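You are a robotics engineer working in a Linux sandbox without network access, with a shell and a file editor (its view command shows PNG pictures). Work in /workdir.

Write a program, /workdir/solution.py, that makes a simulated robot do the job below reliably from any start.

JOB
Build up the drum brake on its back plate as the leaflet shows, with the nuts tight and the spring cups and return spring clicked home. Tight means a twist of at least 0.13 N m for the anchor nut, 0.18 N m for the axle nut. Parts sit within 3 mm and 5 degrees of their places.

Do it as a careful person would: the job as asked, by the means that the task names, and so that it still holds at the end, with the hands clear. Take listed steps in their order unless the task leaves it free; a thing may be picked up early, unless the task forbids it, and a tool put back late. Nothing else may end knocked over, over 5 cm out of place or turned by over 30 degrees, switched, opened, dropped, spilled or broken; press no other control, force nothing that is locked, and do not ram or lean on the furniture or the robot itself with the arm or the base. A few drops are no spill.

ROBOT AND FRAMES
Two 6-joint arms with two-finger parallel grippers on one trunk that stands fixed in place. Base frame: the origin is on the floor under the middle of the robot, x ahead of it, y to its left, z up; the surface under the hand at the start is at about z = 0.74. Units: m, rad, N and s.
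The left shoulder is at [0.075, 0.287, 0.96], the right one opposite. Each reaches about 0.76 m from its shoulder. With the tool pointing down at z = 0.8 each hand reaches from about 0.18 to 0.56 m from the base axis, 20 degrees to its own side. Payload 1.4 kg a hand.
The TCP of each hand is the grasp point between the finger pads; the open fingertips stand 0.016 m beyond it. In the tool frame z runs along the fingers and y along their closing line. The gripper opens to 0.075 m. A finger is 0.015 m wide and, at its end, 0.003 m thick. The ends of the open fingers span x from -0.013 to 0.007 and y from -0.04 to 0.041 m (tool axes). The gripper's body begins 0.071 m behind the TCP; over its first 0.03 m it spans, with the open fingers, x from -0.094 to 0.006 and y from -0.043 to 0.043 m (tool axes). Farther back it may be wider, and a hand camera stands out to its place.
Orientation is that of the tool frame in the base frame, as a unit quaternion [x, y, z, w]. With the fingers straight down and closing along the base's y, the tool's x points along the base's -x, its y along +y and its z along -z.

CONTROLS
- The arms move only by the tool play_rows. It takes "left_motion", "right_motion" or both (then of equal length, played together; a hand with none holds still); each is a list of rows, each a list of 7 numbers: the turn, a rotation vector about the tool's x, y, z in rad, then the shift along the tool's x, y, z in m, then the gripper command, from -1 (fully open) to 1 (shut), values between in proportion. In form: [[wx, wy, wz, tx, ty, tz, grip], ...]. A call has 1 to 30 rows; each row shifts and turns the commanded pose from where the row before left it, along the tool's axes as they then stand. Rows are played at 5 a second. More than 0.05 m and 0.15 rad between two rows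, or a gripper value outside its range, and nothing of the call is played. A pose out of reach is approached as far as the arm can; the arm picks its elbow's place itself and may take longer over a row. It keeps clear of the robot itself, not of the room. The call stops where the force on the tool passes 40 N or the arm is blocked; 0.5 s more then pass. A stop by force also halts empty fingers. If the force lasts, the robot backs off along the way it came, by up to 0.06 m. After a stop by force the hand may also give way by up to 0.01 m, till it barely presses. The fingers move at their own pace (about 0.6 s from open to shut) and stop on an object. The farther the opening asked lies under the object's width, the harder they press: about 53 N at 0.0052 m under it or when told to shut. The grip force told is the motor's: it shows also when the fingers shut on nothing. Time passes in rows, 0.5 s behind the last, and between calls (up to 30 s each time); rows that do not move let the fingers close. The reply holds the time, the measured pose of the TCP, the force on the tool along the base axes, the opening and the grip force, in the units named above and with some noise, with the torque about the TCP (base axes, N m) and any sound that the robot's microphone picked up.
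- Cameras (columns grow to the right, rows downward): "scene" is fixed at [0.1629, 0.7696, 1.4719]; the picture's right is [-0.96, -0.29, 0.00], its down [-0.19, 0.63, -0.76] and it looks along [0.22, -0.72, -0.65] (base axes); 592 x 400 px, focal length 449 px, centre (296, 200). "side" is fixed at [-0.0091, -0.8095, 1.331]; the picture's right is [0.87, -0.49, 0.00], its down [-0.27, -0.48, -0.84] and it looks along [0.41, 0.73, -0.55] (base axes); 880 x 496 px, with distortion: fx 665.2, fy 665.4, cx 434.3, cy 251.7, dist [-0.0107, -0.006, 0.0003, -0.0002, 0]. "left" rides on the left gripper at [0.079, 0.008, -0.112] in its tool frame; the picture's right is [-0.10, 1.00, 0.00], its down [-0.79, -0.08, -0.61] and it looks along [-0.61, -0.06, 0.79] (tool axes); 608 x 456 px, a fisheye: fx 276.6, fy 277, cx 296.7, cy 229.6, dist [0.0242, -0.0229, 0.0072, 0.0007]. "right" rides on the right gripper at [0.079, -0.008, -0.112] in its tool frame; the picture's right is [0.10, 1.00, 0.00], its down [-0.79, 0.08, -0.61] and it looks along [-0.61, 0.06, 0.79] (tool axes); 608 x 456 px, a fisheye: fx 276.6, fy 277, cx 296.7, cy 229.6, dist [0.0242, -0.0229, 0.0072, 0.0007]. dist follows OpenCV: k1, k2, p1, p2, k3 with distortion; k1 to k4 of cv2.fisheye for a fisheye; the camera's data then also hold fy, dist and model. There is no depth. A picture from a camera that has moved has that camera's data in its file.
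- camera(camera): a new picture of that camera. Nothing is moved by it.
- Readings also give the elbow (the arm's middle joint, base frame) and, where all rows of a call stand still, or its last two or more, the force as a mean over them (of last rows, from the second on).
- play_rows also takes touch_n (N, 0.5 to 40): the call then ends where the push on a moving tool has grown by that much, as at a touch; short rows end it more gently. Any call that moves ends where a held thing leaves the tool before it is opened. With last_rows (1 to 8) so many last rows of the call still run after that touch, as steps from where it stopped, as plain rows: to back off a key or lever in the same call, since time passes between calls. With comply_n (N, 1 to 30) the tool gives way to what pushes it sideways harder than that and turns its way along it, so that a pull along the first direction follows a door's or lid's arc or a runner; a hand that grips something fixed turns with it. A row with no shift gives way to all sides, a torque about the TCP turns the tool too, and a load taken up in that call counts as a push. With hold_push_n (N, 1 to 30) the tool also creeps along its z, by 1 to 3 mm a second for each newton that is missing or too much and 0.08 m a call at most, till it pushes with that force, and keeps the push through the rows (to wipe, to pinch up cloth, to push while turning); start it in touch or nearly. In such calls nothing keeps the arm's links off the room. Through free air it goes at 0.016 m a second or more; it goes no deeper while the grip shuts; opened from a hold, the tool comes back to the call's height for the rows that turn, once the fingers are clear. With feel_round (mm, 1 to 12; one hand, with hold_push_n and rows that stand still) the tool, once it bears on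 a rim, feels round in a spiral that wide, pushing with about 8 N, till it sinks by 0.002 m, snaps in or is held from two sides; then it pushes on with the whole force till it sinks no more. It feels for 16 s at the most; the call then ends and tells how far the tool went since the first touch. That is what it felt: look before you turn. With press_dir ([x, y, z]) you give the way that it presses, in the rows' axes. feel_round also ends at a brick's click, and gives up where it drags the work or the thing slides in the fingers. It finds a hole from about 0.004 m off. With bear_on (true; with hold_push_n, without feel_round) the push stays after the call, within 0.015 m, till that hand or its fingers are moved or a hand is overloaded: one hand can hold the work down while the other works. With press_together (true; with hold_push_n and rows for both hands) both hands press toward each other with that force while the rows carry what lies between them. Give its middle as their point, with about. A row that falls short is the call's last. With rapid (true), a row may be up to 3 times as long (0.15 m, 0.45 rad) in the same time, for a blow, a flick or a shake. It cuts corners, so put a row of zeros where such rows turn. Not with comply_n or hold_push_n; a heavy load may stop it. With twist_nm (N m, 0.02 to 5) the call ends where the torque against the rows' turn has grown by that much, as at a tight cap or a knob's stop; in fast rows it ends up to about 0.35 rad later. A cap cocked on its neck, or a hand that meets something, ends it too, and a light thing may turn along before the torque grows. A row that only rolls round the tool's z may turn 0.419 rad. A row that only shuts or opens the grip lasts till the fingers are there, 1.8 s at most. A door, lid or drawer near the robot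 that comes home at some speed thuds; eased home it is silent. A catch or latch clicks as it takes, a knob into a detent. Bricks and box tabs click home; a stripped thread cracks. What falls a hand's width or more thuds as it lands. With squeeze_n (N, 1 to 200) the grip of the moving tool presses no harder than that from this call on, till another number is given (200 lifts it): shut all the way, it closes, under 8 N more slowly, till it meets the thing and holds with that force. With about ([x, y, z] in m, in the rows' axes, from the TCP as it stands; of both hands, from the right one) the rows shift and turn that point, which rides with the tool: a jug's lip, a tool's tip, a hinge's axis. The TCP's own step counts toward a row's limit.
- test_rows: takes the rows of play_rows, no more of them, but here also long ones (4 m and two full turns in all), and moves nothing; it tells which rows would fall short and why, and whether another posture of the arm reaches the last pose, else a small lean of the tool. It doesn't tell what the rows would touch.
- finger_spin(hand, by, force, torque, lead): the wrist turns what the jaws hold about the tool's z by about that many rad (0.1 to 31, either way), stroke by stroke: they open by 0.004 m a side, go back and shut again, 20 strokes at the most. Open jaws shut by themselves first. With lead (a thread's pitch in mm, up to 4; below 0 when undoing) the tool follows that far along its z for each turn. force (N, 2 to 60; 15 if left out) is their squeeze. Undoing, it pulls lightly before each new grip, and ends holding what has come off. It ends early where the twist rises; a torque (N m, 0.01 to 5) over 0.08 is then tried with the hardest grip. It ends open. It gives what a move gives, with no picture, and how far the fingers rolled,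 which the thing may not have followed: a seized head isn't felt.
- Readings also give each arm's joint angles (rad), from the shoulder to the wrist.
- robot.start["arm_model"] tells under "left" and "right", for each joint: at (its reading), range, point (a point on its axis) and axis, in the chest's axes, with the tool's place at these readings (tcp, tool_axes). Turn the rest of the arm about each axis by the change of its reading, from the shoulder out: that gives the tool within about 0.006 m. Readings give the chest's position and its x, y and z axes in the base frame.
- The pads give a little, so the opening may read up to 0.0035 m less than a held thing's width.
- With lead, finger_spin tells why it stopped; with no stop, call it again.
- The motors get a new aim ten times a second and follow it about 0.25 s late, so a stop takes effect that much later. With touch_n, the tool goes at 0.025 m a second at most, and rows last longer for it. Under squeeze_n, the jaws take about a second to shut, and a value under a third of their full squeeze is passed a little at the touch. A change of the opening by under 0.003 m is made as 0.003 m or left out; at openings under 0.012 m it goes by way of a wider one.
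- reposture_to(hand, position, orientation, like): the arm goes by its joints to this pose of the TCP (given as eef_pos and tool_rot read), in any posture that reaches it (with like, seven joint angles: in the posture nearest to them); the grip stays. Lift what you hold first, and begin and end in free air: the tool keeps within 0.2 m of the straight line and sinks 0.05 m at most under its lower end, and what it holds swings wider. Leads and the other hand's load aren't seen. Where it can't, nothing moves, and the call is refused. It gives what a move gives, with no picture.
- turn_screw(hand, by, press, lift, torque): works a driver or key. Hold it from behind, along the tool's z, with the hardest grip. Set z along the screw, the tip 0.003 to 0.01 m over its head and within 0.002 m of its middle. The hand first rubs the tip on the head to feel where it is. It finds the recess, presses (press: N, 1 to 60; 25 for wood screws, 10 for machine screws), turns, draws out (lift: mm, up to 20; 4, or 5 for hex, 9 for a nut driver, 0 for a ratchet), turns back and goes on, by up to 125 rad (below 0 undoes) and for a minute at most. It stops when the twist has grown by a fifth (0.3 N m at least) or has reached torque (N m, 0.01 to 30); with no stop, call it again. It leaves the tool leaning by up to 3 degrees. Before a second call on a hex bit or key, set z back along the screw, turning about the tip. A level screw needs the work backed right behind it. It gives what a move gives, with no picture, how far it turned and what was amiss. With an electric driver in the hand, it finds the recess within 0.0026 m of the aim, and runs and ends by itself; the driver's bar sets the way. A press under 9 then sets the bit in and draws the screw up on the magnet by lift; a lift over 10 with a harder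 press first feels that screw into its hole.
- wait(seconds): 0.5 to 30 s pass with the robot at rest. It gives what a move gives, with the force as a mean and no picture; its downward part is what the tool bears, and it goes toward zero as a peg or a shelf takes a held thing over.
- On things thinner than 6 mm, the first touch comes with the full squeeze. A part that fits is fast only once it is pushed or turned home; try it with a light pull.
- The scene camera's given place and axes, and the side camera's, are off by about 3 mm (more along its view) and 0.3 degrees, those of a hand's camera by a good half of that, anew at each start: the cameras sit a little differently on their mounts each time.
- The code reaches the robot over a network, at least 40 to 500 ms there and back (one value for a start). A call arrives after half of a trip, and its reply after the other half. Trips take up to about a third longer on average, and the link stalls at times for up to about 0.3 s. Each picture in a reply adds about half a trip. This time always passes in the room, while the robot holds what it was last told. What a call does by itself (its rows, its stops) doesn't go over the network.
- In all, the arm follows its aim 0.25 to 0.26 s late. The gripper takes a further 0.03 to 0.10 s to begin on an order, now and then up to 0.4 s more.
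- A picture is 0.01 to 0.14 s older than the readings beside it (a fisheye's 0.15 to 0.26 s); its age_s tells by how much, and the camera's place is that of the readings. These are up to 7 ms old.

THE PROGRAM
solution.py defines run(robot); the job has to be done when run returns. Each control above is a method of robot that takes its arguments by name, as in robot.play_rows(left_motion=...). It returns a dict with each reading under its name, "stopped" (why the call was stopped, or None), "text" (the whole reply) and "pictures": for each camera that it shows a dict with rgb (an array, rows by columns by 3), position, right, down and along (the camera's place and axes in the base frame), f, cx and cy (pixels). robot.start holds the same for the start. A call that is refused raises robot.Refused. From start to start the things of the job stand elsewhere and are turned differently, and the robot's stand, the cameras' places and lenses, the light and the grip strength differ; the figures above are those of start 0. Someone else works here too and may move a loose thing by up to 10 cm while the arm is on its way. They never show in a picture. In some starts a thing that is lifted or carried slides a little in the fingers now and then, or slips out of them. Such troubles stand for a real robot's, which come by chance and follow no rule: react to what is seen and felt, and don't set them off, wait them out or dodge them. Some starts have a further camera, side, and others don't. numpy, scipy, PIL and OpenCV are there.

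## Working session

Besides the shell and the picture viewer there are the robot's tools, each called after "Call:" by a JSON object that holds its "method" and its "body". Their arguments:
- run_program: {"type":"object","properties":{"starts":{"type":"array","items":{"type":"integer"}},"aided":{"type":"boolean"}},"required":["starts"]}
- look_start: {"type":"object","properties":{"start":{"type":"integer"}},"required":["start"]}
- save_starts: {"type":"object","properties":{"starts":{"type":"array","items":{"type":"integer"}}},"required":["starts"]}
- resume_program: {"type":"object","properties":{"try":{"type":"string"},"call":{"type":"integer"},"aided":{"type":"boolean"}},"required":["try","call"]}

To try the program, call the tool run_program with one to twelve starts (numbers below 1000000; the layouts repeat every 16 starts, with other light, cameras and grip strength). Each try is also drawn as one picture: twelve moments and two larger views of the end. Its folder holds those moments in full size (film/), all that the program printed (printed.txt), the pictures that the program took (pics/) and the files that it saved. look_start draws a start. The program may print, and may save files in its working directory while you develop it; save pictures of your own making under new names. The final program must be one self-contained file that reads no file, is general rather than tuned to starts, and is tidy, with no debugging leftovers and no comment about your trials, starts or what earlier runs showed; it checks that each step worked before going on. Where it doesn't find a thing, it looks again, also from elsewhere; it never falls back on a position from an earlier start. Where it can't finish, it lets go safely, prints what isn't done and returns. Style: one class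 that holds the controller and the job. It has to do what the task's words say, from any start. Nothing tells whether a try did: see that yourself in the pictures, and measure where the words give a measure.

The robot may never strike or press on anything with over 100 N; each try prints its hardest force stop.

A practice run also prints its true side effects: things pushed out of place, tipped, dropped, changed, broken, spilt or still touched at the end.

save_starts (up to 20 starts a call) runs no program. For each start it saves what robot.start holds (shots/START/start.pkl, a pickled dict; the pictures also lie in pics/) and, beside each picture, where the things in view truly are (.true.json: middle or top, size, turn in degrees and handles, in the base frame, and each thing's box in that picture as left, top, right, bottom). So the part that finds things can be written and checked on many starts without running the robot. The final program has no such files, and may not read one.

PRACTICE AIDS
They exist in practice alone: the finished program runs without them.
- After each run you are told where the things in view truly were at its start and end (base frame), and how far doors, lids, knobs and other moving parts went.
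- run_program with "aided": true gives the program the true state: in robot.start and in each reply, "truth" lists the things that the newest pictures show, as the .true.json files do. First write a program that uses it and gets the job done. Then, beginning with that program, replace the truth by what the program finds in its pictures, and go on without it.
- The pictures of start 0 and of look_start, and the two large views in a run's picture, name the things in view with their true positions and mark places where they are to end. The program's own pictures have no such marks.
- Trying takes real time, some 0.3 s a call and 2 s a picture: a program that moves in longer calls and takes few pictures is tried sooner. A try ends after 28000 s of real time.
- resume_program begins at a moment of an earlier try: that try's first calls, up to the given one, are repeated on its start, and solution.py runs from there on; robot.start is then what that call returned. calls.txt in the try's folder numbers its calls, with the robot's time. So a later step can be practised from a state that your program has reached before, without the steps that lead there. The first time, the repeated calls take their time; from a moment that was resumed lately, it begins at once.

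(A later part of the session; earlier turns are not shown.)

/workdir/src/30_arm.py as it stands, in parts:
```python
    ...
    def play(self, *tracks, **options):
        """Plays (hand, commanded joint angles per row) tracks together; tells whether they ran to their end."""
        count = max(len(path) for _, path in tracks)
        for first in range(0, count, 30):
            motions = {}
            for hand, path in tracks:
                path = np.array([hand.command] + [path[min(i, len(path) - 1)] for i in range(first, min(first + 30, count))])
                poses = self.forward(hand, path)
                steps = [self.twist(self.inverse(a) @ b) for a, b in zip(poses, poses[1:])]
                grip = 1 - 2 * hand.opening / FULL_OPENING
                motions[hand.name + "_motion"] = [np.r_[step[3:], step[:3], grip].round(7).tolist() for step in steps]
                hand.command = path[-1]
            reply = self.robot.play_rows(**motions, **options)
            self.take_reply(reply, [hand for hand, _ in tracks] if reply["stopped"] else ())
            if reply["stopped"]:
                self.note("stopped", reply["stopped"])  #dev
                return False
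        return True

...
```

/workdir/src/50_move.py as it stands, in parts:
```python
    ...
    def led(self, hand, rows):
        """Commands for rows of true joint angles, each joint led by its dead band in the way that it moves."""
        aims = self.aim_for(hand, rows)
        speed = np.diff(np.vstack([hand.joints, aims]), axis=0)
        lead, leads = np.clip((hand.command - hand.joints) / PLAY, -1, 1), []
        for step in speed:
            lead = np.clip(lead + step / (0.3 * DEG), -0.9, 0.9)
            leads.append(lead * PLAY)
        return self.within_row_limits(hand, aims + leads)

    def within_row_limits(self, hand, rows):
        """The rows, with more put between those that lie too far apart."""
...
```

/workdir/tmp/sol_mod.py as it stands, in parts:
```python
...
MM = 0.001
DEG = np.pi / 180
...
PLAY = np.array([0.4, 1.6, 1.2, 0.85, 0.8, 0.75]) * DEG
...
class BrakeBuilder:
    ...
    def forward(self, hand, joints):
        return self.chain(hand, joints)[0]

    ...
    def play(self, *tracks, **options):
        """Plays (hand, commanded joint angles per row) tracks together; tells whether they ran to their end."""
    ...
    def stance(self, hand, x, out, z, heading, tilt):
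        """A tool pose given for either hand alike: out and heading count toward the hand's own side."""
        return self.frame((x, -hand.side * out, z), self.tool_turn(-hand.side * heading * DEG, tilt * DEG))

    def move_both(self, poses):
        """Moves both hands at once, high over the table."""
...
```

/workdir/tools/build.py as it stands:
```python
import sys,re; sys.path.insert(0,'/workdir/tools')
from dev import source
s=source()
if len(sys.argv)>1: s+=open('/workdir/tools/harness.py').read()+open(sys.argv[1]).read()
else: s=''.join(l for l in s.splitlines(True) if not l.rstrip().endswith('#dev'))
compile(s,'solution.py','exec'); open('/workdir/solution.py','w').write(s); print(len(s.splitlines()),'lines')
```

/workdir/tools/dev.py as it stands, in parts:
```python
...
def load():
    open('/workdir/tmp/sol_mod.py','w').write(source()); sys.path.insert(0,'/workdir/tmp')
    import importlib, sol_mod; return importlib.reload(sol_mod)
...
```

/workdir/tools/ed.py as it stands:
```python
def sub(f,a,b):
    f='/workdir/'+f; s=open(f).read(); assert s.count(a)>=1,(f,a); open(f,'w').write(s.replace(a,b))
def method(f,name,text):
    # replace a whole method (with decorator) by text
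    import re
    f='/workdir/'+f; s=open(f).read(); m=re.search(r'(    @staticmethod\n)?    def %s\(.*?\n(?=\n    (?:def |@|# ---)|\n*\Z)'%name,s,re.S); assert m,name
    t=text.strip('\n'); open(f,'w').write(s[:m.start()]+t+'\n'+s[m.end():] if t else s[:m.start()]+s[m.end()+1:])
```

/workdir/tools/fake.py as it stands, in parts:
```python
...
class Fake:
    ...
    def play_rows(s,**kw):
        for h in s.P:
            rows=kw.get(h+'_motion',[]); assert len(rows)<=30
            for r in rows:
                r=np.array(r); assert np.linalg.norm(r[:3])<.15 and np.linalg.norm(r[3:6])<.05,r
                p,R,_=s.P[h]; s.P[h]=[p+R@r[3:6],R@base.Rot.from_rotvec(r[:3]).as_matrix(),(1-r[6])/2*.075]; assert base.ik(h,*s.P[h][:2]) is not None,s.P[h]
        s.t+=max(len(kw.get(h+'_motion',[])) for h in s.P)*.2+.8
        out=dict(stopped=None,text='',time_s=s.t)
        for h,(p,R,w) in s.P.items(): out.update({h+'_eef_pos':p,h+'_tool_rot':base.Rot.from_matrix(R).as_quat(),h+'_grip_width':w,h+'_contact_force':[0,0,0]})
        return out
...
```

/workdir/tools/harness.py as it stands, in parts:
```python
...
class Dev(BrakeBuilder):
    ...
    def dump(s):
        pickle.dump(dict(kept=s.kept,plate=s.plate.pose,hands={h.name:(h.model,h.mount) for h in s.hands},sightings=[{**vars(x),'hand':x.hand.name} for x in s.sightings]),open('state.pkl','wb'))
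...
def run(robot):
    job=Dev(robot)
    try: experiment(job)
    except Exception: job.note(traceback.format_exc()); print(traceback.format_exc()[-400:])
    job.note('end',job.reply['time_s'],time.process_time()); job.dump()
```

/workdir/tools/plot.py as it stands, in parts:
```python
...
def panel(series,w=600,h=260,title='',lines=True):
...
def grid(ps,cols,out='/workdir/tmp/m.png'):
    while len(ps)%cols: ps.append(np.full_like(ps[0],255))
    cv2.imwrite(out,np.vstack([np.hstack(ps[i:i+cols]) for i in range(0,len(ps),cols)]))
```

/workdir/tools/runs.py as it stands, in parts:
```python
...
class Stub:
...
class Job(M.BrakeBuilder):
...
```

```bash
cd /workdir; grep -h "settle\|probe" runs/010_start0/log.txt | cut -c1-120 | tail -32; tail -50 runs/008_start0/solution.py | cut -c1-200; head -c 1500 runs/008_start0/printed.txt
```

```text
46 100 149 settle right [-0.08 0.01 0.12 0.04 -0.02 0.08] [-0.0694 -0.9923 -0.5296]
48 106 157 settle right [0.10 -0.32 0.35 -0.26 0.10 0.12] [-0.72 0.60 1.00]
52 120 170 settle left [0.15 0.05 -0.45 0.43 0.15 -0.05] [-0.03 -1.86 1.62]
55 127 180 probe 45 20 0 [0.04 -0.58 9.13]
57 136 187 settle left [-0.17 -0.20 -0.00 -0.11 -0.36 -0.06] [1.36 0.29 2.09]
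60 143 199 probe 45 35 0 [0.12 0.60 25.17]
62 151 205 settle left [-0.10 0.13 0.37 -0.30 -0.04 -0.17] [-0.11 2.05 -3.20]
65 158 215 probe 45 48 0 [9.32 -8.00 33.89]
67 166 221 settle left [-0.14 -0.00 0.20 -0.39 0.00 -0.06] [1.60 1.34 -0.44]
70 173 232 probe 45 60 0 [5.39 -4.41 23.03]
72 180 237 settle left [-0.06 -0.12 0.45 -0.23 -0.03 -0.02] [-0.74 1.73 -1.60]
75 187 246 probe 45 72 0 [2.43 -0.76 6.86]
77 195 252 settle left [-0.08 0.06 -0.13 0.24 -0.05 -0.04] [0.5755 0.9506 -0.2684]
80 202 264 probe 45 85 0 [1.10 -0.44 8.44]
82 209 270 settle left [-0.02 0.15 -0.15 0.01 0.01 -0.05] [0.6494 -0.1537 -0.4259]
85 216 281 probe 45 100 0 [0.70 0.02 13.25]
87 225 287 settle left [-0.11 -0.04 0.09 -0.65 -0.19 -0.01] [2.29 -0.69 1.52]
90 232 295 probe 45 120 0 [0.10 1.76 10.57]
92 239 300 settle left [-0.14 0.08 0.37 0.07 0.02 -0.07] [0.21 3.15 -3.99]
95 246 312 probe 45 135 0 [0.83 0.89 19.29]
97 254 318 settle left [-0.13 -0.20 -0.33 0.14 -0.03 -0.08] [2.12 0.76 4.57]
100 261 329 probe 45 150 0 [2.19 -2.28 20.23]
102 268 334 settle left [0.09 -0.00 -1.40 0.55 0.04 0.04] [0.97 -2.83 9.50]
105 275 346 probe 45 165 0 [0.42 0.66 22.09]
107 284 352 settle left [0.08 0.29 -0.20 0.43 -0.04 -0.10] [-1.75 0.10 -1.88]
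110 291 364 probe 25 30 0 [1.46 -1.95 27.40]
112 300 371 settle left [-0.02 -0.35 0.75 -0.45 0.06 0.09] [-0.95 1.45 -0.95]
115 307 381 probe 25 45 0 [2.23 -3.68 10.94]
117 315 388 settle left [0.08 0.25 0.06 0.45 0.05 0.04] [-2.86 1.45 -3.33]
120 322 396 probe 25 60 0 [2.09 -2.20 8.51]
122 330 401 settle left [-0.05 0.19 -0.89 0.43 0.06 0.06] [2.03 -0.78 3.34]
125 338 409 probe 25 90 0 [0.95 -1.86 7.71]
    def cam(s,c):
        r=s.r.camera(camera=c); return r
SIDE={'left':-1,'right':1}
LO=np.array([-2.583,-1.535,0.035,-1.535,0.035,-2.059]); HI=np.array([3.019,2.059,3.054,1.535,3.106,2.059])
def fk(h,q,links=False):
    s=SIDE[h]; Y=rz(s*q[0]); a3=q[1]+q[2]-np.pi/2; a4=a3+q[3]-np.pi/2
    p2=np.array([0.06,-0.3*s,0.96])+Y@[0.02,0,0]; p3=p2+Y@ry(q[1])@[0,0,0.264]; p4=p3+Y@ry(a3)@[0.245,0,0.06]; p5=p4+Y@ry(a4)@[0,0,-0.074]
    R=Y@ry(a4)@rx(-s*(q[4]-np.pi/2))@rz(-s*q[5])@DOWN; p=p5+R@[0.044,0,0.1663]
    return (p,R,[p2,p3,p4,p5]) if links else (p,R)
def ik(h,p,R):
    s=SIDE[h]; w=p-R@[0.044,0,0.1663]-[0.06,-0.3*s,0.96]; yaw=np.arctan2(w[1],w[0])
    a4,b,c=Rot.from_matrix(rz(-yaw)@R@DOWN).as_euler('YXZ')
    r=np.hypot(w[0],w[1])-0.02+0.074*np.sin(a4); z=w[2]+0.074*np.cos(a4)
    L1,L2=0.264,np.hypot(0.245,0.06); d=np.hypot(r,z); cs=(d*d-L1*L1-L2*L2)/(2*L1*L2)
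    if abs(cs)>1: return None
    e=np.arccos(cs); q2=np.arctan2(r,z)-np.arctan2(L2*np.sin(e),L1+L2*np.cos(e)); q3=e+np.arctan2(0.06,0.245)
    q=np.array([s*yaw,q2,q3,a4-q2-q3+np.pi,np.pi/2-s*b,-s*c])
    return q if np.all(q>LO) and np.all(q<HI) else None
def jac(h,q):
    p,R=fk(h,q); J=np.zeros((6,6))
    for j in range(6):
        d=np.zeros(6); d[j]=1e-6; p1,R1=fk(h,q+d); J[:3,j]=(p1-p)/1e-6; J[3:,j]=Rot.from_matrix(R1@R.T).as_rotvec()/1e-6
    return J
PLAY=np.radians([.4,1.65,1.25,.9,.85,.8]); SG=np.array([1,1,-1,1,1,1])
def run(robot):
    last=robot.start; rng=np.random.default_rng(int(abs(last['left_eef_pos'][0])*1e4+last['pictures']['scene']['position'][0]*1e5)); H=('left','right')
    rq=lambda h:np.delete(last[h+'_joint angles'],2)
    qc={h:rq(h) for h in H}; L=[]
    def play(paths):
        nonlocal last
        kw={}
        for h in H:
            rows=[]; p0,R0=fk(h,qc[h])
            for q in paths[h]:
                p,R=fk(h,q); rows.append([*map(float,Rot.from_matrix(R0.T@R).as_rotvec()),*map(float,R0.T@(p-p0)),-1]); p0,R0=p,R
            kw[h+'_motion']=rows
        try: last=robot.play_rows(**kw)
        except robot.Refused as e: print('refused',e); return
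        for h in H: qc[h]=paths[h][-1]
    V=[(1,0,0,2),(1,2,.5,12),(1,1.6,.6,12),(2,1.6,.6,16),(2,1.3,.7,24),(1,2,.6,24),(1,2,.8,6),(1,1.3,.7,12)]
    for blk,(x,t) in enumerate(((.38,.25),(.5,.55),(.42,.35))):
        q0={h:ik(h,np.array([x,-SIDE[h]*.27,.93]),ry(-t)@DOWN) for h in H}
        play({h:list(np.linspace(qc[h],q0[h],13)[1:]) for h in H})
        for k,(per,a0,a1,n) in enumerate(V):
            tg={h:q0[h]+np.radians(rng.uniform(-2,2,6)) for h in H}; qb={h:rq(h) for h in H}; t0=last['time_s']
            play({h:list(np.linspace(qc[h],tg[h],3)[1:])+[tg[h]+PLAY*SG*np.linspace(a0,a1,n//per)[i//per]*(-1)**(i//per) for i in range(n)]+[tg[h]] for h in H})
            qa={h:rq(h) for h in H}; t1=last['time_s']
            play({h:[tg[h]]*3 for h in H})
            for h in H: L.append((blk,k,h,tg[h],qb[h],qa[h],rq(h),t1-t0))
    pickle.dump(L,open('d.pkl','wb'))
```

```bash
cd /workdir; export OMP_NUM_THREADS=1 OPENBLAS_NUM_THREADS=1
cat > exp/ident.py <<'E'
def experiment(s):
    rng=np.random.default_rng(int(s.hands[0].joints[1]*1e5)); L=[]; H=s.hands
    def go(tag,paths):
        b=[(h.command.copy(),h.joints.copy()) for h in H]; t=s.reply['time_s']
        s.play(*[(h,np.array(p)) for h,p in zip(H,paths)])
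        for h,p,x in zip(H,paths,b): L.append(dict(tag=tag,blk=blk,h=h.name,c0=x[0],q0=x[1],path=np.array(p),q1=h.joints.copy(),t0=t,t1=s.reply['time_s'],f=s.reply[h.name+'_contact_force'],m=s.reply[h.name+'_wrist_torque']))
    for blk,st in enumerate(((.42,.3,.92,0,12),(.62,.3,.92,0,35))):
        s.move_both([s.stance(h,*st) for h in H]); q0=[h.joints.copy() for h in H]
        for sg in (1,-1):
            go('pre',[np.linspace(h.command,q+sg*PLAY*.3,4)[1:] for h,q in zip(H,q0)])
            for k in range(22): go('step',[[h.command+sg*PLAY*.09] for h in H])
        for n in (1,2):
            for k in range(22):
                go('pulse%d'%n,[[h.joints+np.where(h.joints>q,-1,1)*PLAY*rng.uniform(1,2.6 if n==1 else 1.9,6)]*n+[h.joints] for h,q in zip(H,q0)])
        for rows,back in ((2,1.0),(4,1.5),(8,1.5)):
            for k in range(8):
                if k%4==0: sg=rng.choice([-1,1],6); g=[q+rng.uniform(-1,1,6)*DEG for q in q0]
                else: g=[q+rng.uniform(-.2,.2,6)*DEG for q in g]
                go('ramp%d'%rows,[np.vstack([np.linspace(h.command,q-sg*(PLAY+back*DEG),3)[1:],[q-sg*(PLAY+back*DEG),q+sg*(PLAY-back*DEG)],np.linspace(q+sg*(PLAY-back*DEG),q+sg*PLAY,rows+1)[1:]]) for h,q in zip(H,g)])
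                if k%4==3: go('hold',[[h.command]*15 for h in H]); go('centre',[[h.joints]*10 for h in H])
        pickle.dump(L,open('d.pkl','wb'))
E
python tools/build.py exp/ident.py && python tools/fake.py 0 2>&1 | tail -5; tail -1 tmp/fake/log.txt; cat tools/plot.py
```

```text
1396 lines
  File "<string>", line 1373, in run
  File "<string>", line 1385, in experiment
  File "<string>", line 1381, in go
KeyError: 'left_wrist_torque'

2 4 0 end 4.2 0.371
import numpy as np, cv2
COL=[(255,0,0),(0,160,0),(0,0,255),(200,120,0),(160,0,160),(0,160,200),(0,0,0),(120,120,120)]
def panel(series,w=600,h=260,title='',lines=True):
    im=np.full((h,w,3),255,np.uint8)
    X=np.concatenate([np.asarray(s[0],float) for s in series]); Y=np.concatenate([np.asarray(s[1],float) for s in series])
    x0,x1,y0,y1=X.min(),X.max()+1e-12,Y.min(),Y.max()+1e-12
    f=lambda x,y:np.stack([45+(np.asarray(x)-x0)/(x1-x0)*(w-55),h-18-(np.asarray(y)-y0)/(y1-y0)*(h-36)],-1).astype(np.int32)
    for t in np.linspace(y0,y1,5):
        p=f(x0,t); cv2.line(im,tuple(p),tuple(f(x1,t)),(225,225,225)); cv2.putText(im,'%.3g'%t,(0,p[1]+3),0,0.35,(0,0,0))
    if y0<0<y1: cv2.line(im,tuple(f(x0,0)),tuple(f(x1,0)),(150,150,150))
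    for t in np.linspace(x0,x1,5): cv2.putText(im,'%.3g'%t,(f(t,y0)[0]-15,h-4),0,0.35,(0,0,0))
    for k,s in enumerate(series):
        P=f(s[0],s[1])
        if lines: cv2.polylines(im,[P],False,COL[k%8],1,cv2.LINE_AA)
        for p in P: cv2.circle(im,tuple(p),2,COL[k%8],-1)
    cv2.putText(im,title,(50,12),0,0.45,(0,0,0)); return im
def grid(ps,cols,out='/workdir/tmp/m.png'):
    while len(ps)%cols: ps.append(np.full_like(ps[0],255))
    cv2.imwrite(out,np.vstack([np.hstack(ps[i:i+cols]) for i in range(0,len(ps),cols)]))
```

Call:
{"method": "run_program", "body": {"starts": [0,17], "aided": true}}

```text
start 0: the program ran to its end; ended at 50 s after 48 calls; force stops 0; side effects: none; picture: runs/011_start0/film.png
truly, at the start (base frame, m): anchor bush middle [0.504, 0.201, 0.762], turned -19.0 degrees; left trailer brakeshoe middle [0.464, 0.313, 0.769], turned -90.0 degrees; cam roller middle [0.361, 0.126, 0.751], turned 5.0 degrees; blue steady spring middle [0.43, 0.175, 0.759], turned -90.0 degrees; anchor bush middle [0.513, -0.274, 0.762], turned 94.0 degrees; right trailer brakeshoe middle [0.465, -0.363, 0.769], turned -90.0 degrees; cam roller middle [0.548, -0.254, 0.759], turned 8.0 degrees; blue steady spring middle [0.43, -0.225, 0.759], turned -90.0 degrees; flanged cam bush middle [0.441, 0.405, 0.75], turned -48.0 degrees; brake camshaft middle [0.465, 0.27, 0.777], turned -90.0 degrees; anchor link middle [0.322, 0.193, 0.762], turned -90.0 degrees; alloy hub middle [0.274, -0.383, 0.778], turned -166.0 degrees; black axle washer middle [0.295, -0.24, 0.762], turned -90.0 degrees; spring cup middle [0.295, 0.355, 0.756], turned 170.0 degrees; anchor nut middle [0.231, -0.068, 0.745], turned -168.0 degrees; spring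 cup middle [0.52, -0.161, 0.744], turned 62.0 degrees
truly, at the end (base frame, m): anchor bush middle [0.504, 0.201, 0.762], turned -19.0 degrees; left trailer brakeshoe middle [0.464, 0.313, 0.769], turned -90.0 degrees; cam roller middle [0.361, 0.126, 0.751], turned 5.0 degrees; blue steady spring middle [0.43, 0.175, 0.759], turned -90.0 degrees; anchor bush middle [0.513, -0.274, 0.762], turned 94.0 degrees; right trailer brakeshoe middle [0.465, -0.363, 0.769], turned -90.0 degrees; cam roller middle [0.548, -0.254, 0.759], turned 8.0 degrees; blue steady spring middle [0.43, -0.225, 0.759], turned -90.0 degrees; flanged cam bush middle [0.441, 0.405, 0.75], turned -48.0 degrees; brake camshaft middle [0.465, 0.27, 0.777], turned -90.0 degrees; anchor link middle [0.322, 0.193, 0.762], turned -90.0 degrees; alloy hub middle [0.274, -0.383, 0.778], turned -166.0 degrees; black axle washer middle [0.295, -0.24, 0.762], turned -90.0 degrees; spring cup middle [0.295, 0.355, 0.756], turned 170.0 degrees; anchor nut middle [0.231, -0.068, 0.745], turned -168.0 degrees; spring cup middle [0.52, -0.161, 0.744], turned 62.0 degrees
bot.play_rows(**motions, **options)
  File "solution.py", line 1355, in f
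    out=getattr(s.r,k)(**kw); s.n+=1; s.truth=out.get('truth') or s.truth
           ~~~~~~~~~~~~^^
Refused: row 1 steps farther than a row can; nothing moved

start 17: the program ran to its end; ended at 43 s after 48 calls; force stops 0; side effects: none; picture: runs/011_start17/film.png
truly, at the start (base frame, m): anchor bush middle [0.274, 0.209, 0.75], turned -126.0 degrees; left trailer brakeshoe middle [0.582, 0.321, 0.763], turned -132.0 degrees; cam roller middle [0.513, 0.123, 0.747], turned 142.0 degrees; blue steady spring middle [0.48, 0.175, 0.759], turned -90.0 degrees; anchor bush middle [0.304, -0.116, 0.75], turned 5.0 degrees; right trailer brakeshoe middle [0.514, -0.363, 0.769], turned -90.0 degrees; cam roller middle [0.261, -0.298, 0.747], turned 74.0 degrees; blue steady spring middle [0.48, -0.225, 0.759], turned -90.0 degrees; flanged cam bush middle [0.371, 0.441, 0.75], turned 110.0 degrees; brake camshaft middle [0.435, 0.399, 0.765], turned -55.0 degrees; anchor link middle [0.372, 0.193, 0.762], turned -90.0 degrees; alloy hub middle [0.345, -0.365, 0.778], turned -90.0 degrees; black axle washer middle [0.345, -0.24, 0.762], turned -90.0 degrees; spring cup middle [0.438, 0.139, 0.756], turned -113.0 degrees; anchor nut middle [0.299, 0.087, 0.745], turned 20.0 degrees; spring cup middle [0.333, -0.199, 0.756], turned 175.0 degrees
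truly, at the end (base frame, m): anchor bush middle [0.274, 0.209, 0.75], turned -126.0 degrees; left trailer brakeshoe middle [0.582, 0.321, 0.763], turned -132.0 degrees; cam roller middle [0.513, 0.123, 0.747], turned 142.0 degrees; blue steady spring middle [0.48, 0.175, 0.759], turned -90.0 degrees; anchor bush middle [0.304, -0.116, 0.75], turned 5.0 degrees; right trailer brakeshoe middle [0.514, -0.363, 0.769], turned -90.0 degrees; cam roller middle [0.261, -0.298, 0.747], turned 74.0 degrees; blue steady spring middle [0.48, -0.225, 0.759], turned -90.0 degrees; flanged cam bush middle [0.371, 0.441, 0.75], turned 110.0 degrees; brake camshaft middle [0.435, 0.399, 0.765], turned -55.0 degrees; anchor link middle [0.372, 0.193, 0.762], turned -90.0 degrees; alloy hub middle [0.345, -0.365, 0.778], turned -90.0 degrees; black axle washer middle [0.345, -0.24, 0.762], turned -90.0 degrees; spring cup middle [0.438, 0.139, 0.756], turned -113.0 degrees; anchor nut middle [0.299, 0.087, 0.745], turned 20.0 degrees; spring cup middle [0.333, -0.199, 0.756], turned 175.0 degrees
bot.play_rows(**motions, **options)
  File "solution.py", line 1355, in f
    out=getattr(s.r,k)(**kw); s.n+=1; s.truth=out.get('truth') or s.truth
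           ~~~~~~~~~~~~^^
Refused: row 1 steps farther than a row can; nothing moved
```

```bash
cd /workdir; export OMP_NUM_THREADS=1 OPENBLAS_NUM_THREADS=1
python - <<'E'
import sys; sys.path.insert(0,'tools')
from ed import *
sub('src/30_arm.py','''        count = max(len(path) for _, path in tracks)
''','''        tracks = [(hand, self.within_row_limits(hand, path)) for hand, path in tracks]
        count = max(len(path) for _, path in tracks)
''')
sub('src/50_move.py','return self.within_row_limits(hand, aims + leads)','return aims + leads')
sub('tools/fake.py',"h+'_contact_force':[0,0,0]","h+'_contact_force':[0,0,0],h+'_wrist_torque':[0,0,0],h+'_finger_force':0")
sub('exp/ident.py','2.6 if','2.3 if')
sub('tools/harness.py',"print(traceback.format_exc()[-400:])","print(traceback.format_exc()[-150:])")
E
python tools/build.py exp/ident.py && python tools/fake.py 0 2>&1 | tail -5; tail -1 tmp/fake/log.txt
```

```text
1397 lines
254 420 1 end 420 0.818
```

Call:
{"method": "run_program", "body": {"starts": [0,21], "aided": true}}

```text
start 0: the program ran to its end; ended at 417 s after 254 calls; force stops 0; side effects: none; picture: runs/012_start0/film.png
truly, at the start (base frame, m): anchor bush middle [0.504, 0.201, 0.762], turned -19.0 degrees; left trailer brakeshoe middle [0.464, 0.313, 0.769], turned -90.0 degrees; cam roller middle [0.361, 0.126, 0.751], turned 5.0 degrees; blue steady spring middle [0.43, 0.175, 0.759], turned -90.0 degrees; anchor bush middle [0.513, -0.274, 0.762], turned 94.0 degrees; right trailer brakeshoe middle [0.465, -0.363, 0.769], turned -90.0 degrees; cam roller middle [0.548, -0.254, 0.759], turned 8.0 degrees; blue steady spring middle [0.43, -0.225, 0.759], turned -90.0 degrees; flanged cam bush middle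 [0.441, 0.405, 0.75], turned -48.0 degrees; brake camshaft middle [0.465, 0.27, 0.777], turned -90.0 degrees; anchor link middle [0.322, 0.193, 0.762], turned -90.0 degrees; alloy hub middle [0.274, -0.383, 0.778], turned -166.0 degrees; black axle washer middle [0.295, -0.24, 0.762], turned -90.0 degrees; spring cup middle [0.295, 0.355, 0.756], turned 170.0 degrees; anchor nut middle [0.231, -0.068, 0.745], turned -168.0 degrees; spring cup middle [0.52, -0.161, 0.744], turned 62.0 degrees
truly, at the end (base frame, m): anchor bush middle [0.504, 0.201, 0.762], turned -19.0 degrees; left trailer brakeshoe middle [0.464, 0.313, 0.769], turned -90.0 degrees; cam roller middle [0.361, 0.126, 0.751], turned 5.0 degrees; blue steady spring middle [0.43, 0.175, 0.759], turned -90.0 degrees; anchor bush middle [0.513, -0.274, 0.762], turned 94.0 degrees; right trailer brakeshoe middle [0.465, -0.363, 0.769], turned -90.0 degrees; cam roller middle [0.548, -0.254, 0.759], turned 8.0 degrees; blue steady spring middle [0.43, -0.225, 0.759], turned -90.0 degrees; flanged cam bush middle [0.441, 0.405, 0.75], turned -48.0 degrees; brake camshaft middle [0.465, 0.27, 0.777], turned -90.0 degrees; anchor link middle [0.322, 0.193, 0.762], turned -90.0 degrees; alloy hub middle [0.274, -0.383, 0.778], turned -166.0 degrees; black axle washer middle [0.295, -0.24, 0.762], turned -90.0 degrees; spring cup middle [0.295, 0.355, 0.756], turned 170.0 degrees; anchor nut middle [0.231, -0.068, 0.745], turned -168.0 degrees; spring cup middle [0.52, -0.161, 0.744], turned 62.0 degrees

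start 21: the program ran to its end; ended at 386 s after 254 calls; force stops 0; side effects: none; picture: runs/012_start21/film.png
truly, at the start (base frame, m): anchor bush middle [0.587, 0.166, 0.762], turned -86.0 degrees; left trailer brakeshoe middle [0.564, 0.263, 0.769], turned -90.0 degrees; cam roller middle [0.593, 0.128, 0.759], turned -55.0 degrees; blue steady spring middle [0.53, 0.125, 0.759], turned -90.0 degrees; anchor bush middle [0.419, -0.217, 0.749], turned 2.0 degrees; right trailer brakeshoe middle [0.56, -0.412, 0.769], turned -88.0 degrees; cam roller middle [0.69, -0.326, 0.747], turned -80.0 degrees; blue steady spring middle [0.521, -0.275, 0.759], turned -88.0 degrees; flanged cam bush middle [0.501, 0.361, 0.75], turned 171.0 degrees; brake camshaft middle [0.496, 0.069, 0.765], turned 53.0 degrees; anchor link middle [0.422, 0.143, 0.762], turned -90.0 degrees; alloy hub middle [0.391, -0.419, 0.778], turned -88.0 degrees; black axle washer middle [0.387, -0.294, 0.762], turned -88.0 degrees; spring cup middle [0.349, 0.044, 0.744], turned -157.0 degrees; anchor nut middle [0.346, -0.022, 0.745], turned 30.0 degrees; spring cup middle [0.436, -0.273, 0.756], turned -175.0 degrees
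truly, at the end (base frame, m): anchor bush middle [0.587, 0.166, 0.762], turned -86.0 degrees; left trailer brakeshoe middle [0.564, 0.263, 0.769], turned -90.0 degrees; cam roller middle [0.593, 0.128, 0.759], turned -55.0 degrees; blue steady spring middle [0.53, 0.125, 0.759], turned -90.0 degrees; anchor bush middle [0.419, -0.217, 0.749], turned 2.0 degrees; right trailer brakeshoe middle [0.56, -0.412, 0.769], turned -88.0 degrees; cam roller middle [0.69, -0.326, 0.747], turned -80.0 degrees; blue steady spring middle [0.521, -0.275, 0.759], turned -88.0 degrees; flanged cam bush middle [0.501, 0.361, 0.75], turned 171.0 degrees; brake camshaft middle [0.496, 0.069, 0.765], turned 53.0 degrees; anchor link middle [0.422, 0.143, 0.762], turned -90.0 degrees; alloy hub middle [0.391, -0.419, 0.778], turned -88.0 degrees; black axle washer middle [0.387, -0.294, 0.762], turned -88.0 degrees; spring cup middle [0.349, 0.044, 0.744], turned -157.0 degrees; anchor nut middle [0.346, -0.022, 0.745], turned 30.0 degrees; spring cup middle [0.436, -0.273, 0.756], turned -175.0 degrees
```

```bash
cd /workdir; export OMP_NUM_THREADS=1 OPENBLAS_NUM_THREADS=1
cat > tmp/t23.py <<'E'
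import sys; sys.path.insert(0,'/workdir/tools')
from plot import *; import pickle
D=np.pi/180; np.set_printoptions(precision=2,suppress=True,linewidth=200)
G=[]
for r in ('012_start0','012_start21'):
    L=pickle.load(open('runs/%s/d.pkl'%r,'rb'))
    for blk in (0,1):
        for h in('left','right'): G.append([x for x in L if x['blk']==blk and x['h']==h])
ps=[]
for j in range(6):
    ps.append(panel([([(x['path'][-1][j]-g[0]['q0'][j])/D for x in g if x['tag']=='step'],[(x['q1'][j]-g[0]['q0'][j])/D for x in g if x['tag']=='step']) for g in G],w=620,h=220,title='step J%d'%(j+1)))
    for n in (1,2):
        ps.append(panel([([(x['path'][0][j]-x['q0'][j])/D for x in g if x['tag']=='pulse%d'%n],[(x['q1'][j]-x['q0'][j])/D for x in g if x['tag']=='pulse%d'%n]) for g in G],w=620,h=220,title='pulse%d J%d'%(n,j+1),lines=False))
grid(ps,3)
for tag in('ramp2','ramp4','ramp8'):
    E=np.array([[(x['path'][-1]-x['q1'])*np.sign(x['path'][-1]-x['path'][-2])/D for x in g if x['tag']==tag] for g in G]).reshape(8,2,4,6)
    print(tag,'lag mean',E.mean((0,1,2)),'between',E.mean(2).std((0,1)),'within',np.sqrt(E.var(2,ddof=1).mean((0,1))))
for tag in('hold','centre'):
    E=np.array([(x['q1']-x['q0'])*np.sign(x['c0']-x['q0'])/D for g in G for x in g if x['tag']==tag]); print(tag,E.mean(0),E.std(0))
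E
python tmp/t23.py
```

```text
ramp2 lag mean [0.44 1.58 0.64 0.93 0.88 0.81] between [0.18 0.45 0.43 0.24 0.12 0.19] within [0.12 0.18 0.3  0.21 0.11 0.11]
ramp4 lag mean [0.46 1.4  0.91 0.92 0.88 0.79] between [0.19 0.48 0.63 0.33 0.17 0.2 ] within [0.1  0.19 0.29 0.23 0.13 0.09]
ramp8 lag mean [0.5  1.66 0.84 0.91 0.86 0.89] between [0.22 0.52 0.84 0.38 0.16 0.2 ] within [0.09 0.17 0.25 0.22 0.12 0.11]
hold [0.05 0.09 0.1  0.15 0.1  0.09] [0.04 0.15 0.2  0.25 0.12 0.09]
centre [-0.1  -0.07 -0.1  -0.02 -0.1  -0.08] [0.11 0.07 0.27 0.12 0.08 0.07]
```

View /workdir/tmp/m.png

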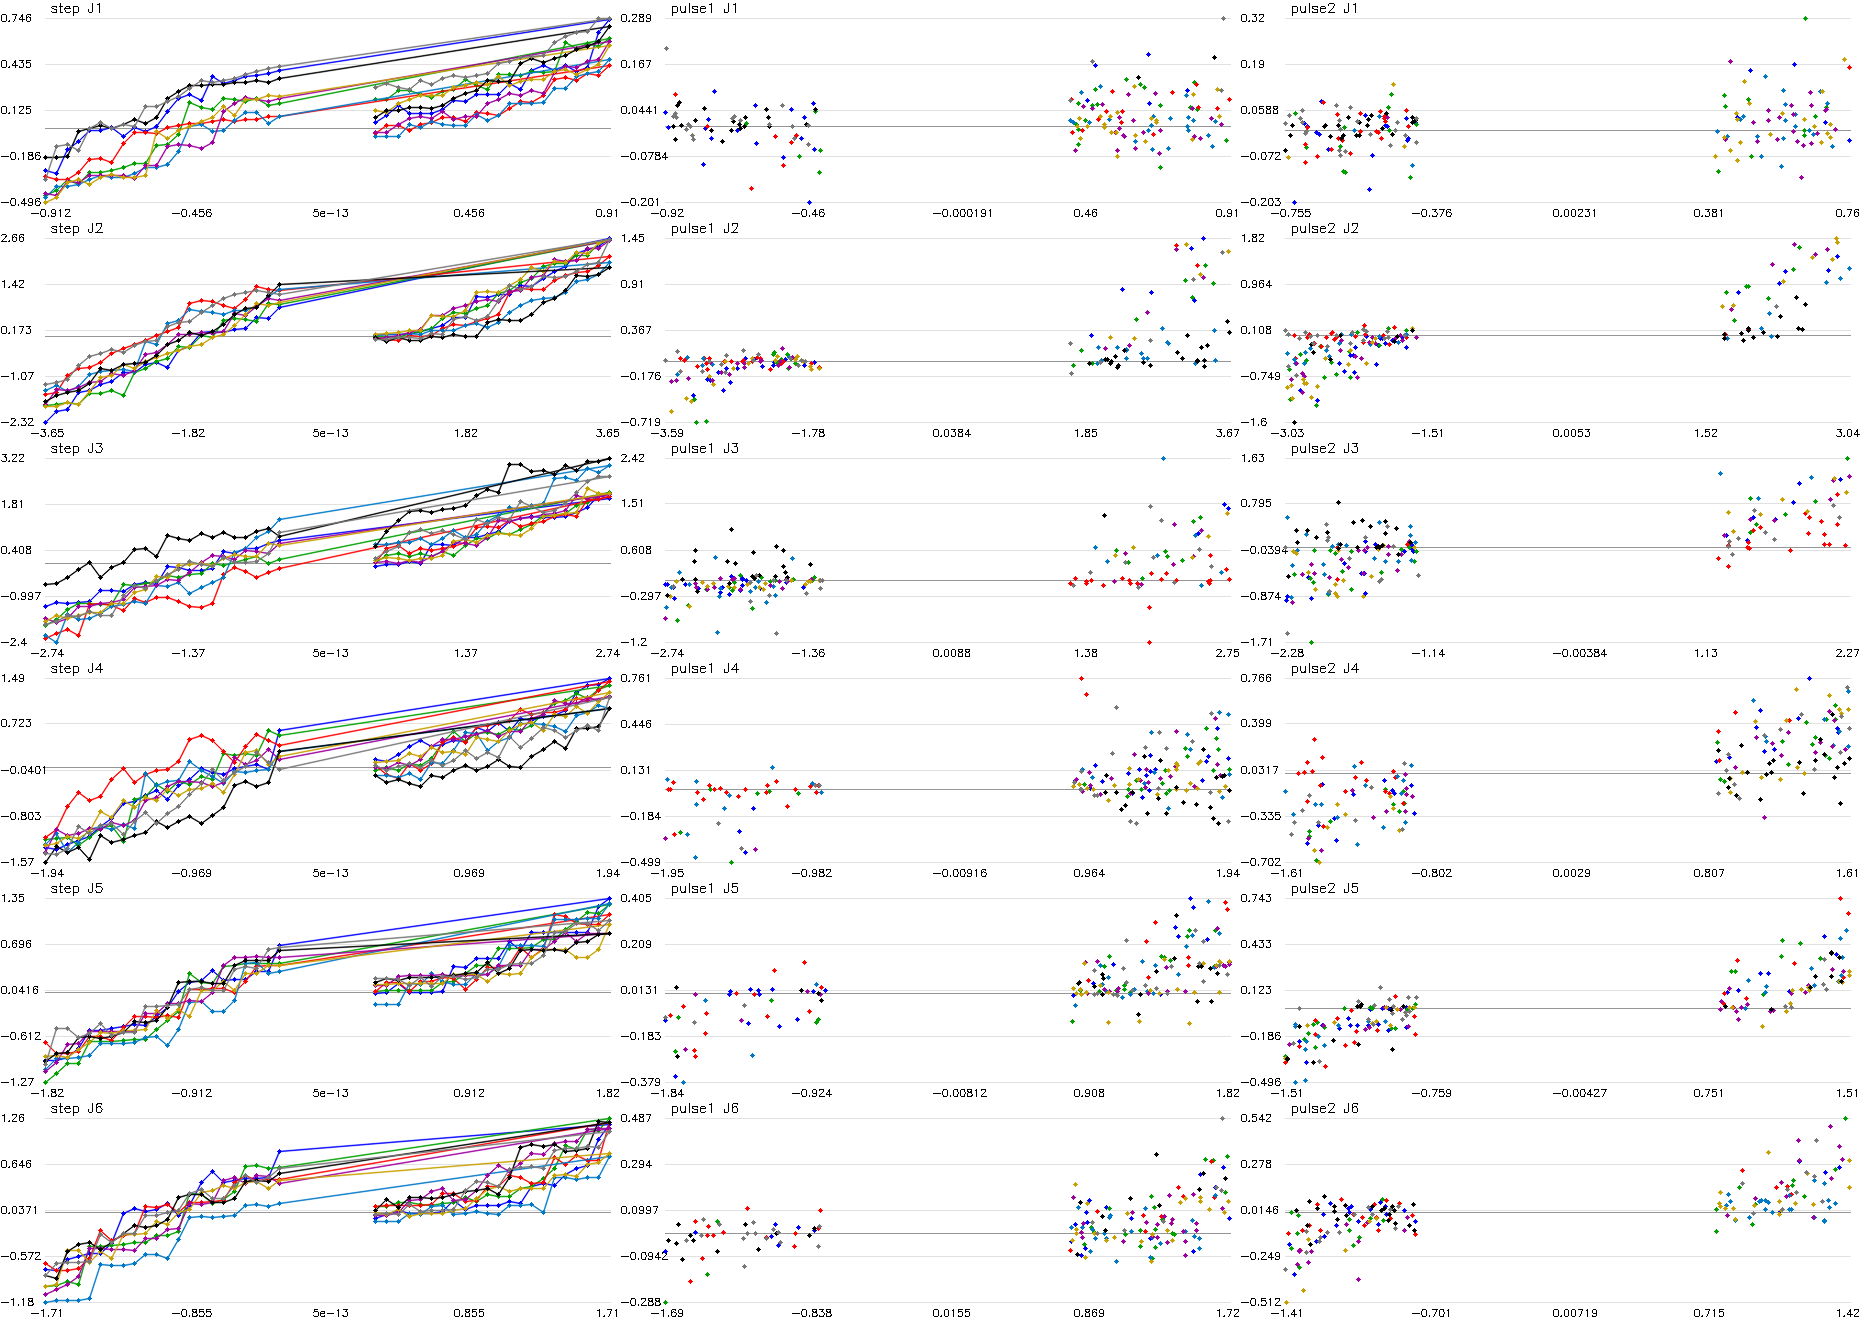

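```bash
cd /workdir; export OMP_NUM_THREADS=1 OPENBLAS_NUM_THREADS=1
cat > tmp/t24.py <<'E'
import sys; sys.path.insert(0,'/workdir/tools')
from runs import *
from plot import *
J=Job(Stub()); H={h.name:h for h in J.hands}; np.set_printoptions(precision=2,suppress=True,linewidth=200)
G=[]
for r in ('012_start0','012_start21'):
    L=pickle.load(open('runs/%s/d.pkl'%r,'rb'))
    for blk in (0,1):
        for h in('left','right'): G.append([x for x in L if x['blk']==blk and x['h']==h])
P=lambda x,q:J.forward(H[x['h']],q)[:3,3]/MM
for tag in('ramp2','ramp4','ramp8'):
    E=np.array([[P(x,x['path'][-1])-P(x,x['q1']) for x in g if x['tag']==tag] for g in G]).reshape(8,2,4,3)
    print(tag,'within',np.sqrt(E.var(2,ddof=1).mean((0,1))))
for tag in('hold','centre'):
    E=np.array([P(x,x['q1'])-P(x,x['q0']) for g in G for x in g if x['tag']==tag]); print(tag,E.mean(0),E.std(0))
ps=[]
for g in G[:4]+G[6:]:
    X=np.array([P(x,x['q1']) for x in g if x['tag']=='step']); ps.append(panel([(range(44),X[:,k]-X[0,k]) for k in range(3)],title='step'))
    X=np.array([P(x,x['q1']) for x in g if x['tag'][:5]=='pulse']); ps.append(panel([(range(44),X[:,k]-X[0,k]) for k in range(3)],title='pulse'))
grid(ps,3)
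print([round(x['t1']-x['t0'],1) for x in G[0]][:130])
E
python tmp/t24.py; sed -n 1,30p runs/012_start0/calls.txt | cut -c1-250 | head -8; python -c "
import pickle;s=pickle.load(open('shots/0/start.pkl','rb'));print({k:v for k,v in s.items() if k not in('pictures','text','arm_model')})"
```

```text
ramp2 within [0.8  0.8  1.03]
ramp4 within [0.66 0.58 0.74]
ramp8 within [0.61 0.55 0.87]
hold [-0.27 -0.03 -0.28] [0.8  0.49 1.14]
centre [-0.28 -0.14 -0.45] [0.9  1.18 1.58]
[1.4, 1.0, 1.3, 1.1, 0.9, 1.0, 1.0, 1.0, 1.0, 0.9, 1.1, 1.0, 0.9, 1.0, 1.0, 1.0, 1.0, 1.0, 0.9, 1.0, 1.1, 1.2, 0.9, 1.4, 1.0, 1.2, 0.9, 1.0, 1.0, 1.0, 0.9, 1.0, 1.1, 1.0, 0.9, 1.0, 1.0, 1.0, 1.1, 1.0, 1.0, 1.0, 1.1, 1.0, 1.0, 1.0, 1.3, 1.4, 1.2, 1.2, 1.1, 1.2, 1.2, 1.2, 1.1, 1.2, 1.2, 1.2, 1.2, 1.2, 1.2, 1.1, 1.2, 1.2, 1.2, 1.1, 1.2, 1.2, 1.4, 1.4, 1.3, 1.4, 1.4, 1.3, 1.4, 1.4, 1.4, 1.4, 1.3, 1.4, 1.4, 1.4, 1.4, 1.4, 1.3, 1.4, 1.4, 1.4, 1.3, 1.4, 2.0, 2.0, 1.9, 2.0, 3.8, 2.8, 1.9, 2.0, 2.0, 2.0, 3.7, 2.8, 2.4, 2.4, 2.4, 2.3, 3.8, 2.8, 2.4, 2.3, 2.4, 2.4, 3.7, 2.8, 3.3, 3.2, 3.2, 3.2, 3.7, 2.8, 3.2, 3.1, 3.2, 3.2, 3.8, 2.7]
1 2.8 s play_rows
2 4.2 s play_rows
3 5.2 s play_rows
4 6.5 s play_rows
5 7.6 s play_rows
6 8.5 s play_rows
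7 9.5 s play_rows
8 10.5 s play_rows
{'stopped': None, 'time_s': 0.0, 'left_eef_pos': [0.252, 0.107, 1.0247], 'left_tool_rot': [0.007, 1.0, 0.0, 0.002], 'left_contact_force': [-0.8, -0.2, -1.1], 'left_wrist_torque': [-0.01, -0.02, 0.0], 'left_grip_width': 0.0751, 'left_finger_force': 0.0, 'left_joint angles': [0.689, 0.14, 0.0, 1.497, 1.503, 1.573, 0.675], 'left_elbow': [0.104, 0.264, 1.2212], 'right_eef_pos': [0.2952, -0.1519, 1.0251], 'right_tool_rot': [-0.007, 1.0, 0.007, -0.002], 'right_contact_force': [0.2, 0.7, 1.0], 'right_wrist_torque': [-0.03, 0.0, 0.0], 'right_grip_width': 0.0751, 'right_finger_force': 0.0, 'right_joint angles': [0.482, 0.182, 0.0, 1.449, 1.51, 1.557, 0.468], 'right_elbow': [0.1201, -0.2689, 1.22], 'chest position': [0.0001, -0.0001, 0.96], 'chest axes': [[1.0, 0.0004, 0.0], [-0.0004, 1.0, 0.0], [0.0, 0.0, 1.0]]}
```

View /workdir/tmp/m.png

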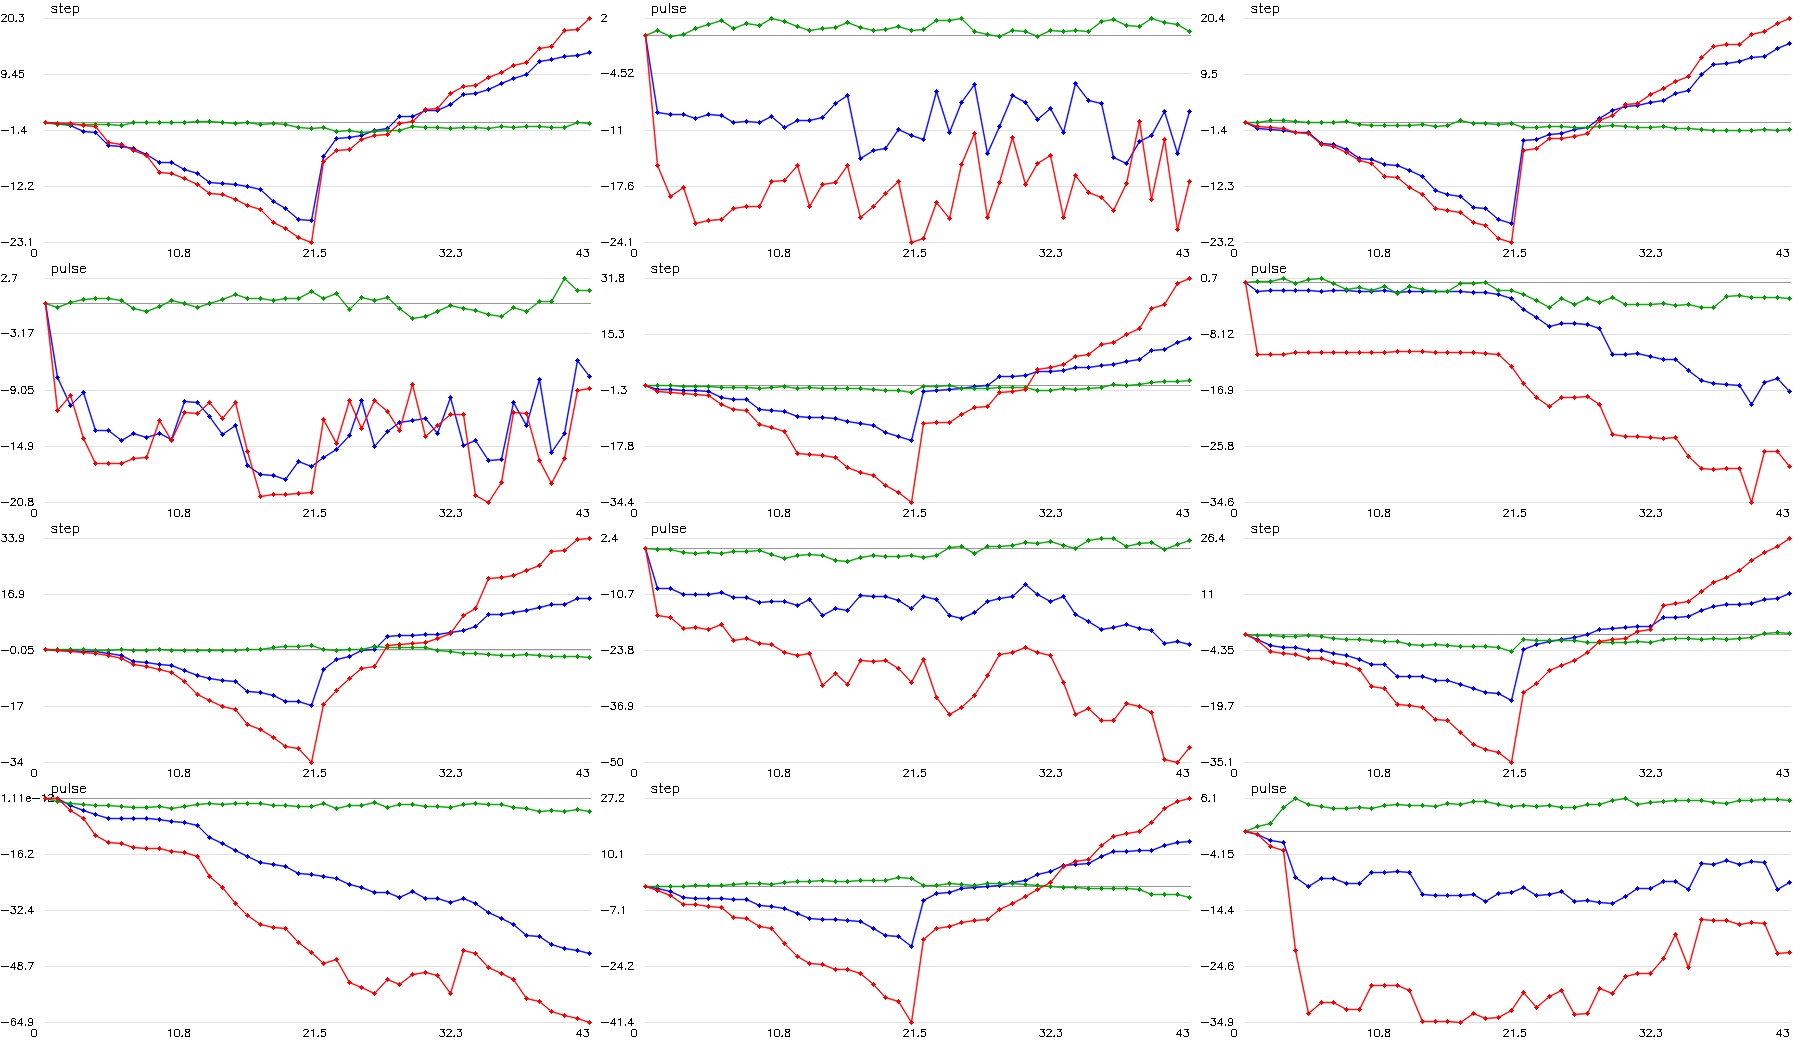

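```bash
cd /workdir; cat runs/012_start*/replies.txt runs/010_start*/replies.txt| grep -v "^#\|^time_s\|allow a turn" | sed 's/[-0-9.]\+/N/g' | sort | uniq -c | sort -rn | head; python - <<'E'
import pickle,numpy as np
np.set_printoptions(precision=2,suppress=True,linewidth=200); D=np.pi/180
L=pickle.load(open('runs/012_start21/d.pkl','rb'))
g=[x for x in L if x['blk']==1 and x['h']=='left' and x['tag']=='pulse2']
for x in g[:12]: print(x['q0'][1:4]/D,(x['path'][0]-x['q0'])[1:4]/D,(x['q1']-x['q0'])[1:4]/D,x['f'])
for r in('012_start0','012_start21'):
  L=pickle.load(open('runs/%s/d.pkl'%r,'rb'))
  for blk in(0,1):
    for h in('left','right'):
        g=[x for x in L if x['blk']==blk and x['h']==h and x['tag']=='step']; e=np.array([x['path'][-1]-x['q1'] for x in g])/D
        print(r,blk,h,'play',(e[14:22].mean(0)-e[36:].mean(0))/2,'bias',(e[14:22].mean(0)+e[36:].mean(0))/2)
E
```

```text
[44.05 67.46 37.52] [ 2.29 -1.51  1.17] [0.35 0.   0.01] [2.0, 0.1, 0.9]
[44.41 67.46 37.53] [-2.73 -1.38  0.96] [-0.32  0.35 -0.17] [-0.1, 1.1, -0.2]
[44.09 67.81 37.36] [ 2.47 -1.69  0.99] [0.72 0.   0.23] [3.2, -0.1, 0.5]
[44.81 67.81 37.59] [-1.66 -1.83  1.18] [0.09 0.05 0.1 ] [2.3, -0.4, 0.0]
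[44.9  67.86 37.7 ] [-1.85 -1.47  1.35] [-0.1   0.48 -0.15] [0.7, -0.1, -0.5]
[44.8  68.34 37.54] [-2.53 -1.54  1.42] [-0.44  0.    0.11] [1.8, 0.5, 0.7]
[44.36 68.34 37.65] [-1.82 -2.02  1.46] [-0.01  0.19  0.15] [2.3, -0.4, 1.0]
[44.34 68.53 37.8 ] [-2.43 -2.25  0.86] [ 0.   -0.52  0.18] [0.3, 0.6, 0.9]
[44.35 68.01 37.99] [-2.74 -1.49  1.51] [-0.16  0.04  0.48] [-0.8, 0.3, -0.2]
[44.19 68.05 38.46] [ 1.95 -1.37  1.33] [ 0.14 -0.12  0.09] [1.5, 0.6, 0.4]
[44.33 67.93 38.55] [ 2.56 -1.85  1.61] [ 0.58 -0.    0.12] [3.0, -0.8, 0.2]
[44.91 67.93 38.67] [-2.92 -1.58  1.1 ] [-1.6   0.39 -0.2 ] [0.9, 0.3, -0.2]
012_start0 0 left play [0.49 1.32 1.01 0.57 0.73 0.9 ] bias [-0.18 -0.22 -0.27 -0.01 -0.13 -0.05]
012_start0 0 right play [0.36 1.25 0.85 0.55 0.65 0.72] bias [-0.08 -0.21 -0.18  0.02 -0.03 -0.06]
012_start0 1 left play [0.5  1.86 0.69 0.85 0.76 0.85] bias [-0.03 -0.37  0.07 -0.26 -0.11 -0.07]
012_start0 1 right play [0.45 1.87 0.25 0.7  0.65 0.78] bias [ 0.03 -0.1  -0.4   0.15 -0.06  0.29]
012_start21 0 left play [0.4  1.43 0.76 0.61 0.83 0.63] bias [-0.02 -0.38 -0.18  0.01 -0.02 -0.12]
012_start21 0 right play [0.4  1.32 0.75 0.71 0.89 0.9 ] bias [-0.01 -0.34 -0.09  0.04  0.06  0.05]
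012_start21 1 left play [0.49 1.84 0.73 0.74 0.86 0.74] bias [-0.23 -0.03 -1.33  0.41  0.01 -0.21]
012_start21 1 right play [0.43 1.84 0.53 0.75 0.86 0.79] bias [-0.27 -0.52 -0.27  0.25 -0.11 -0.13]
```

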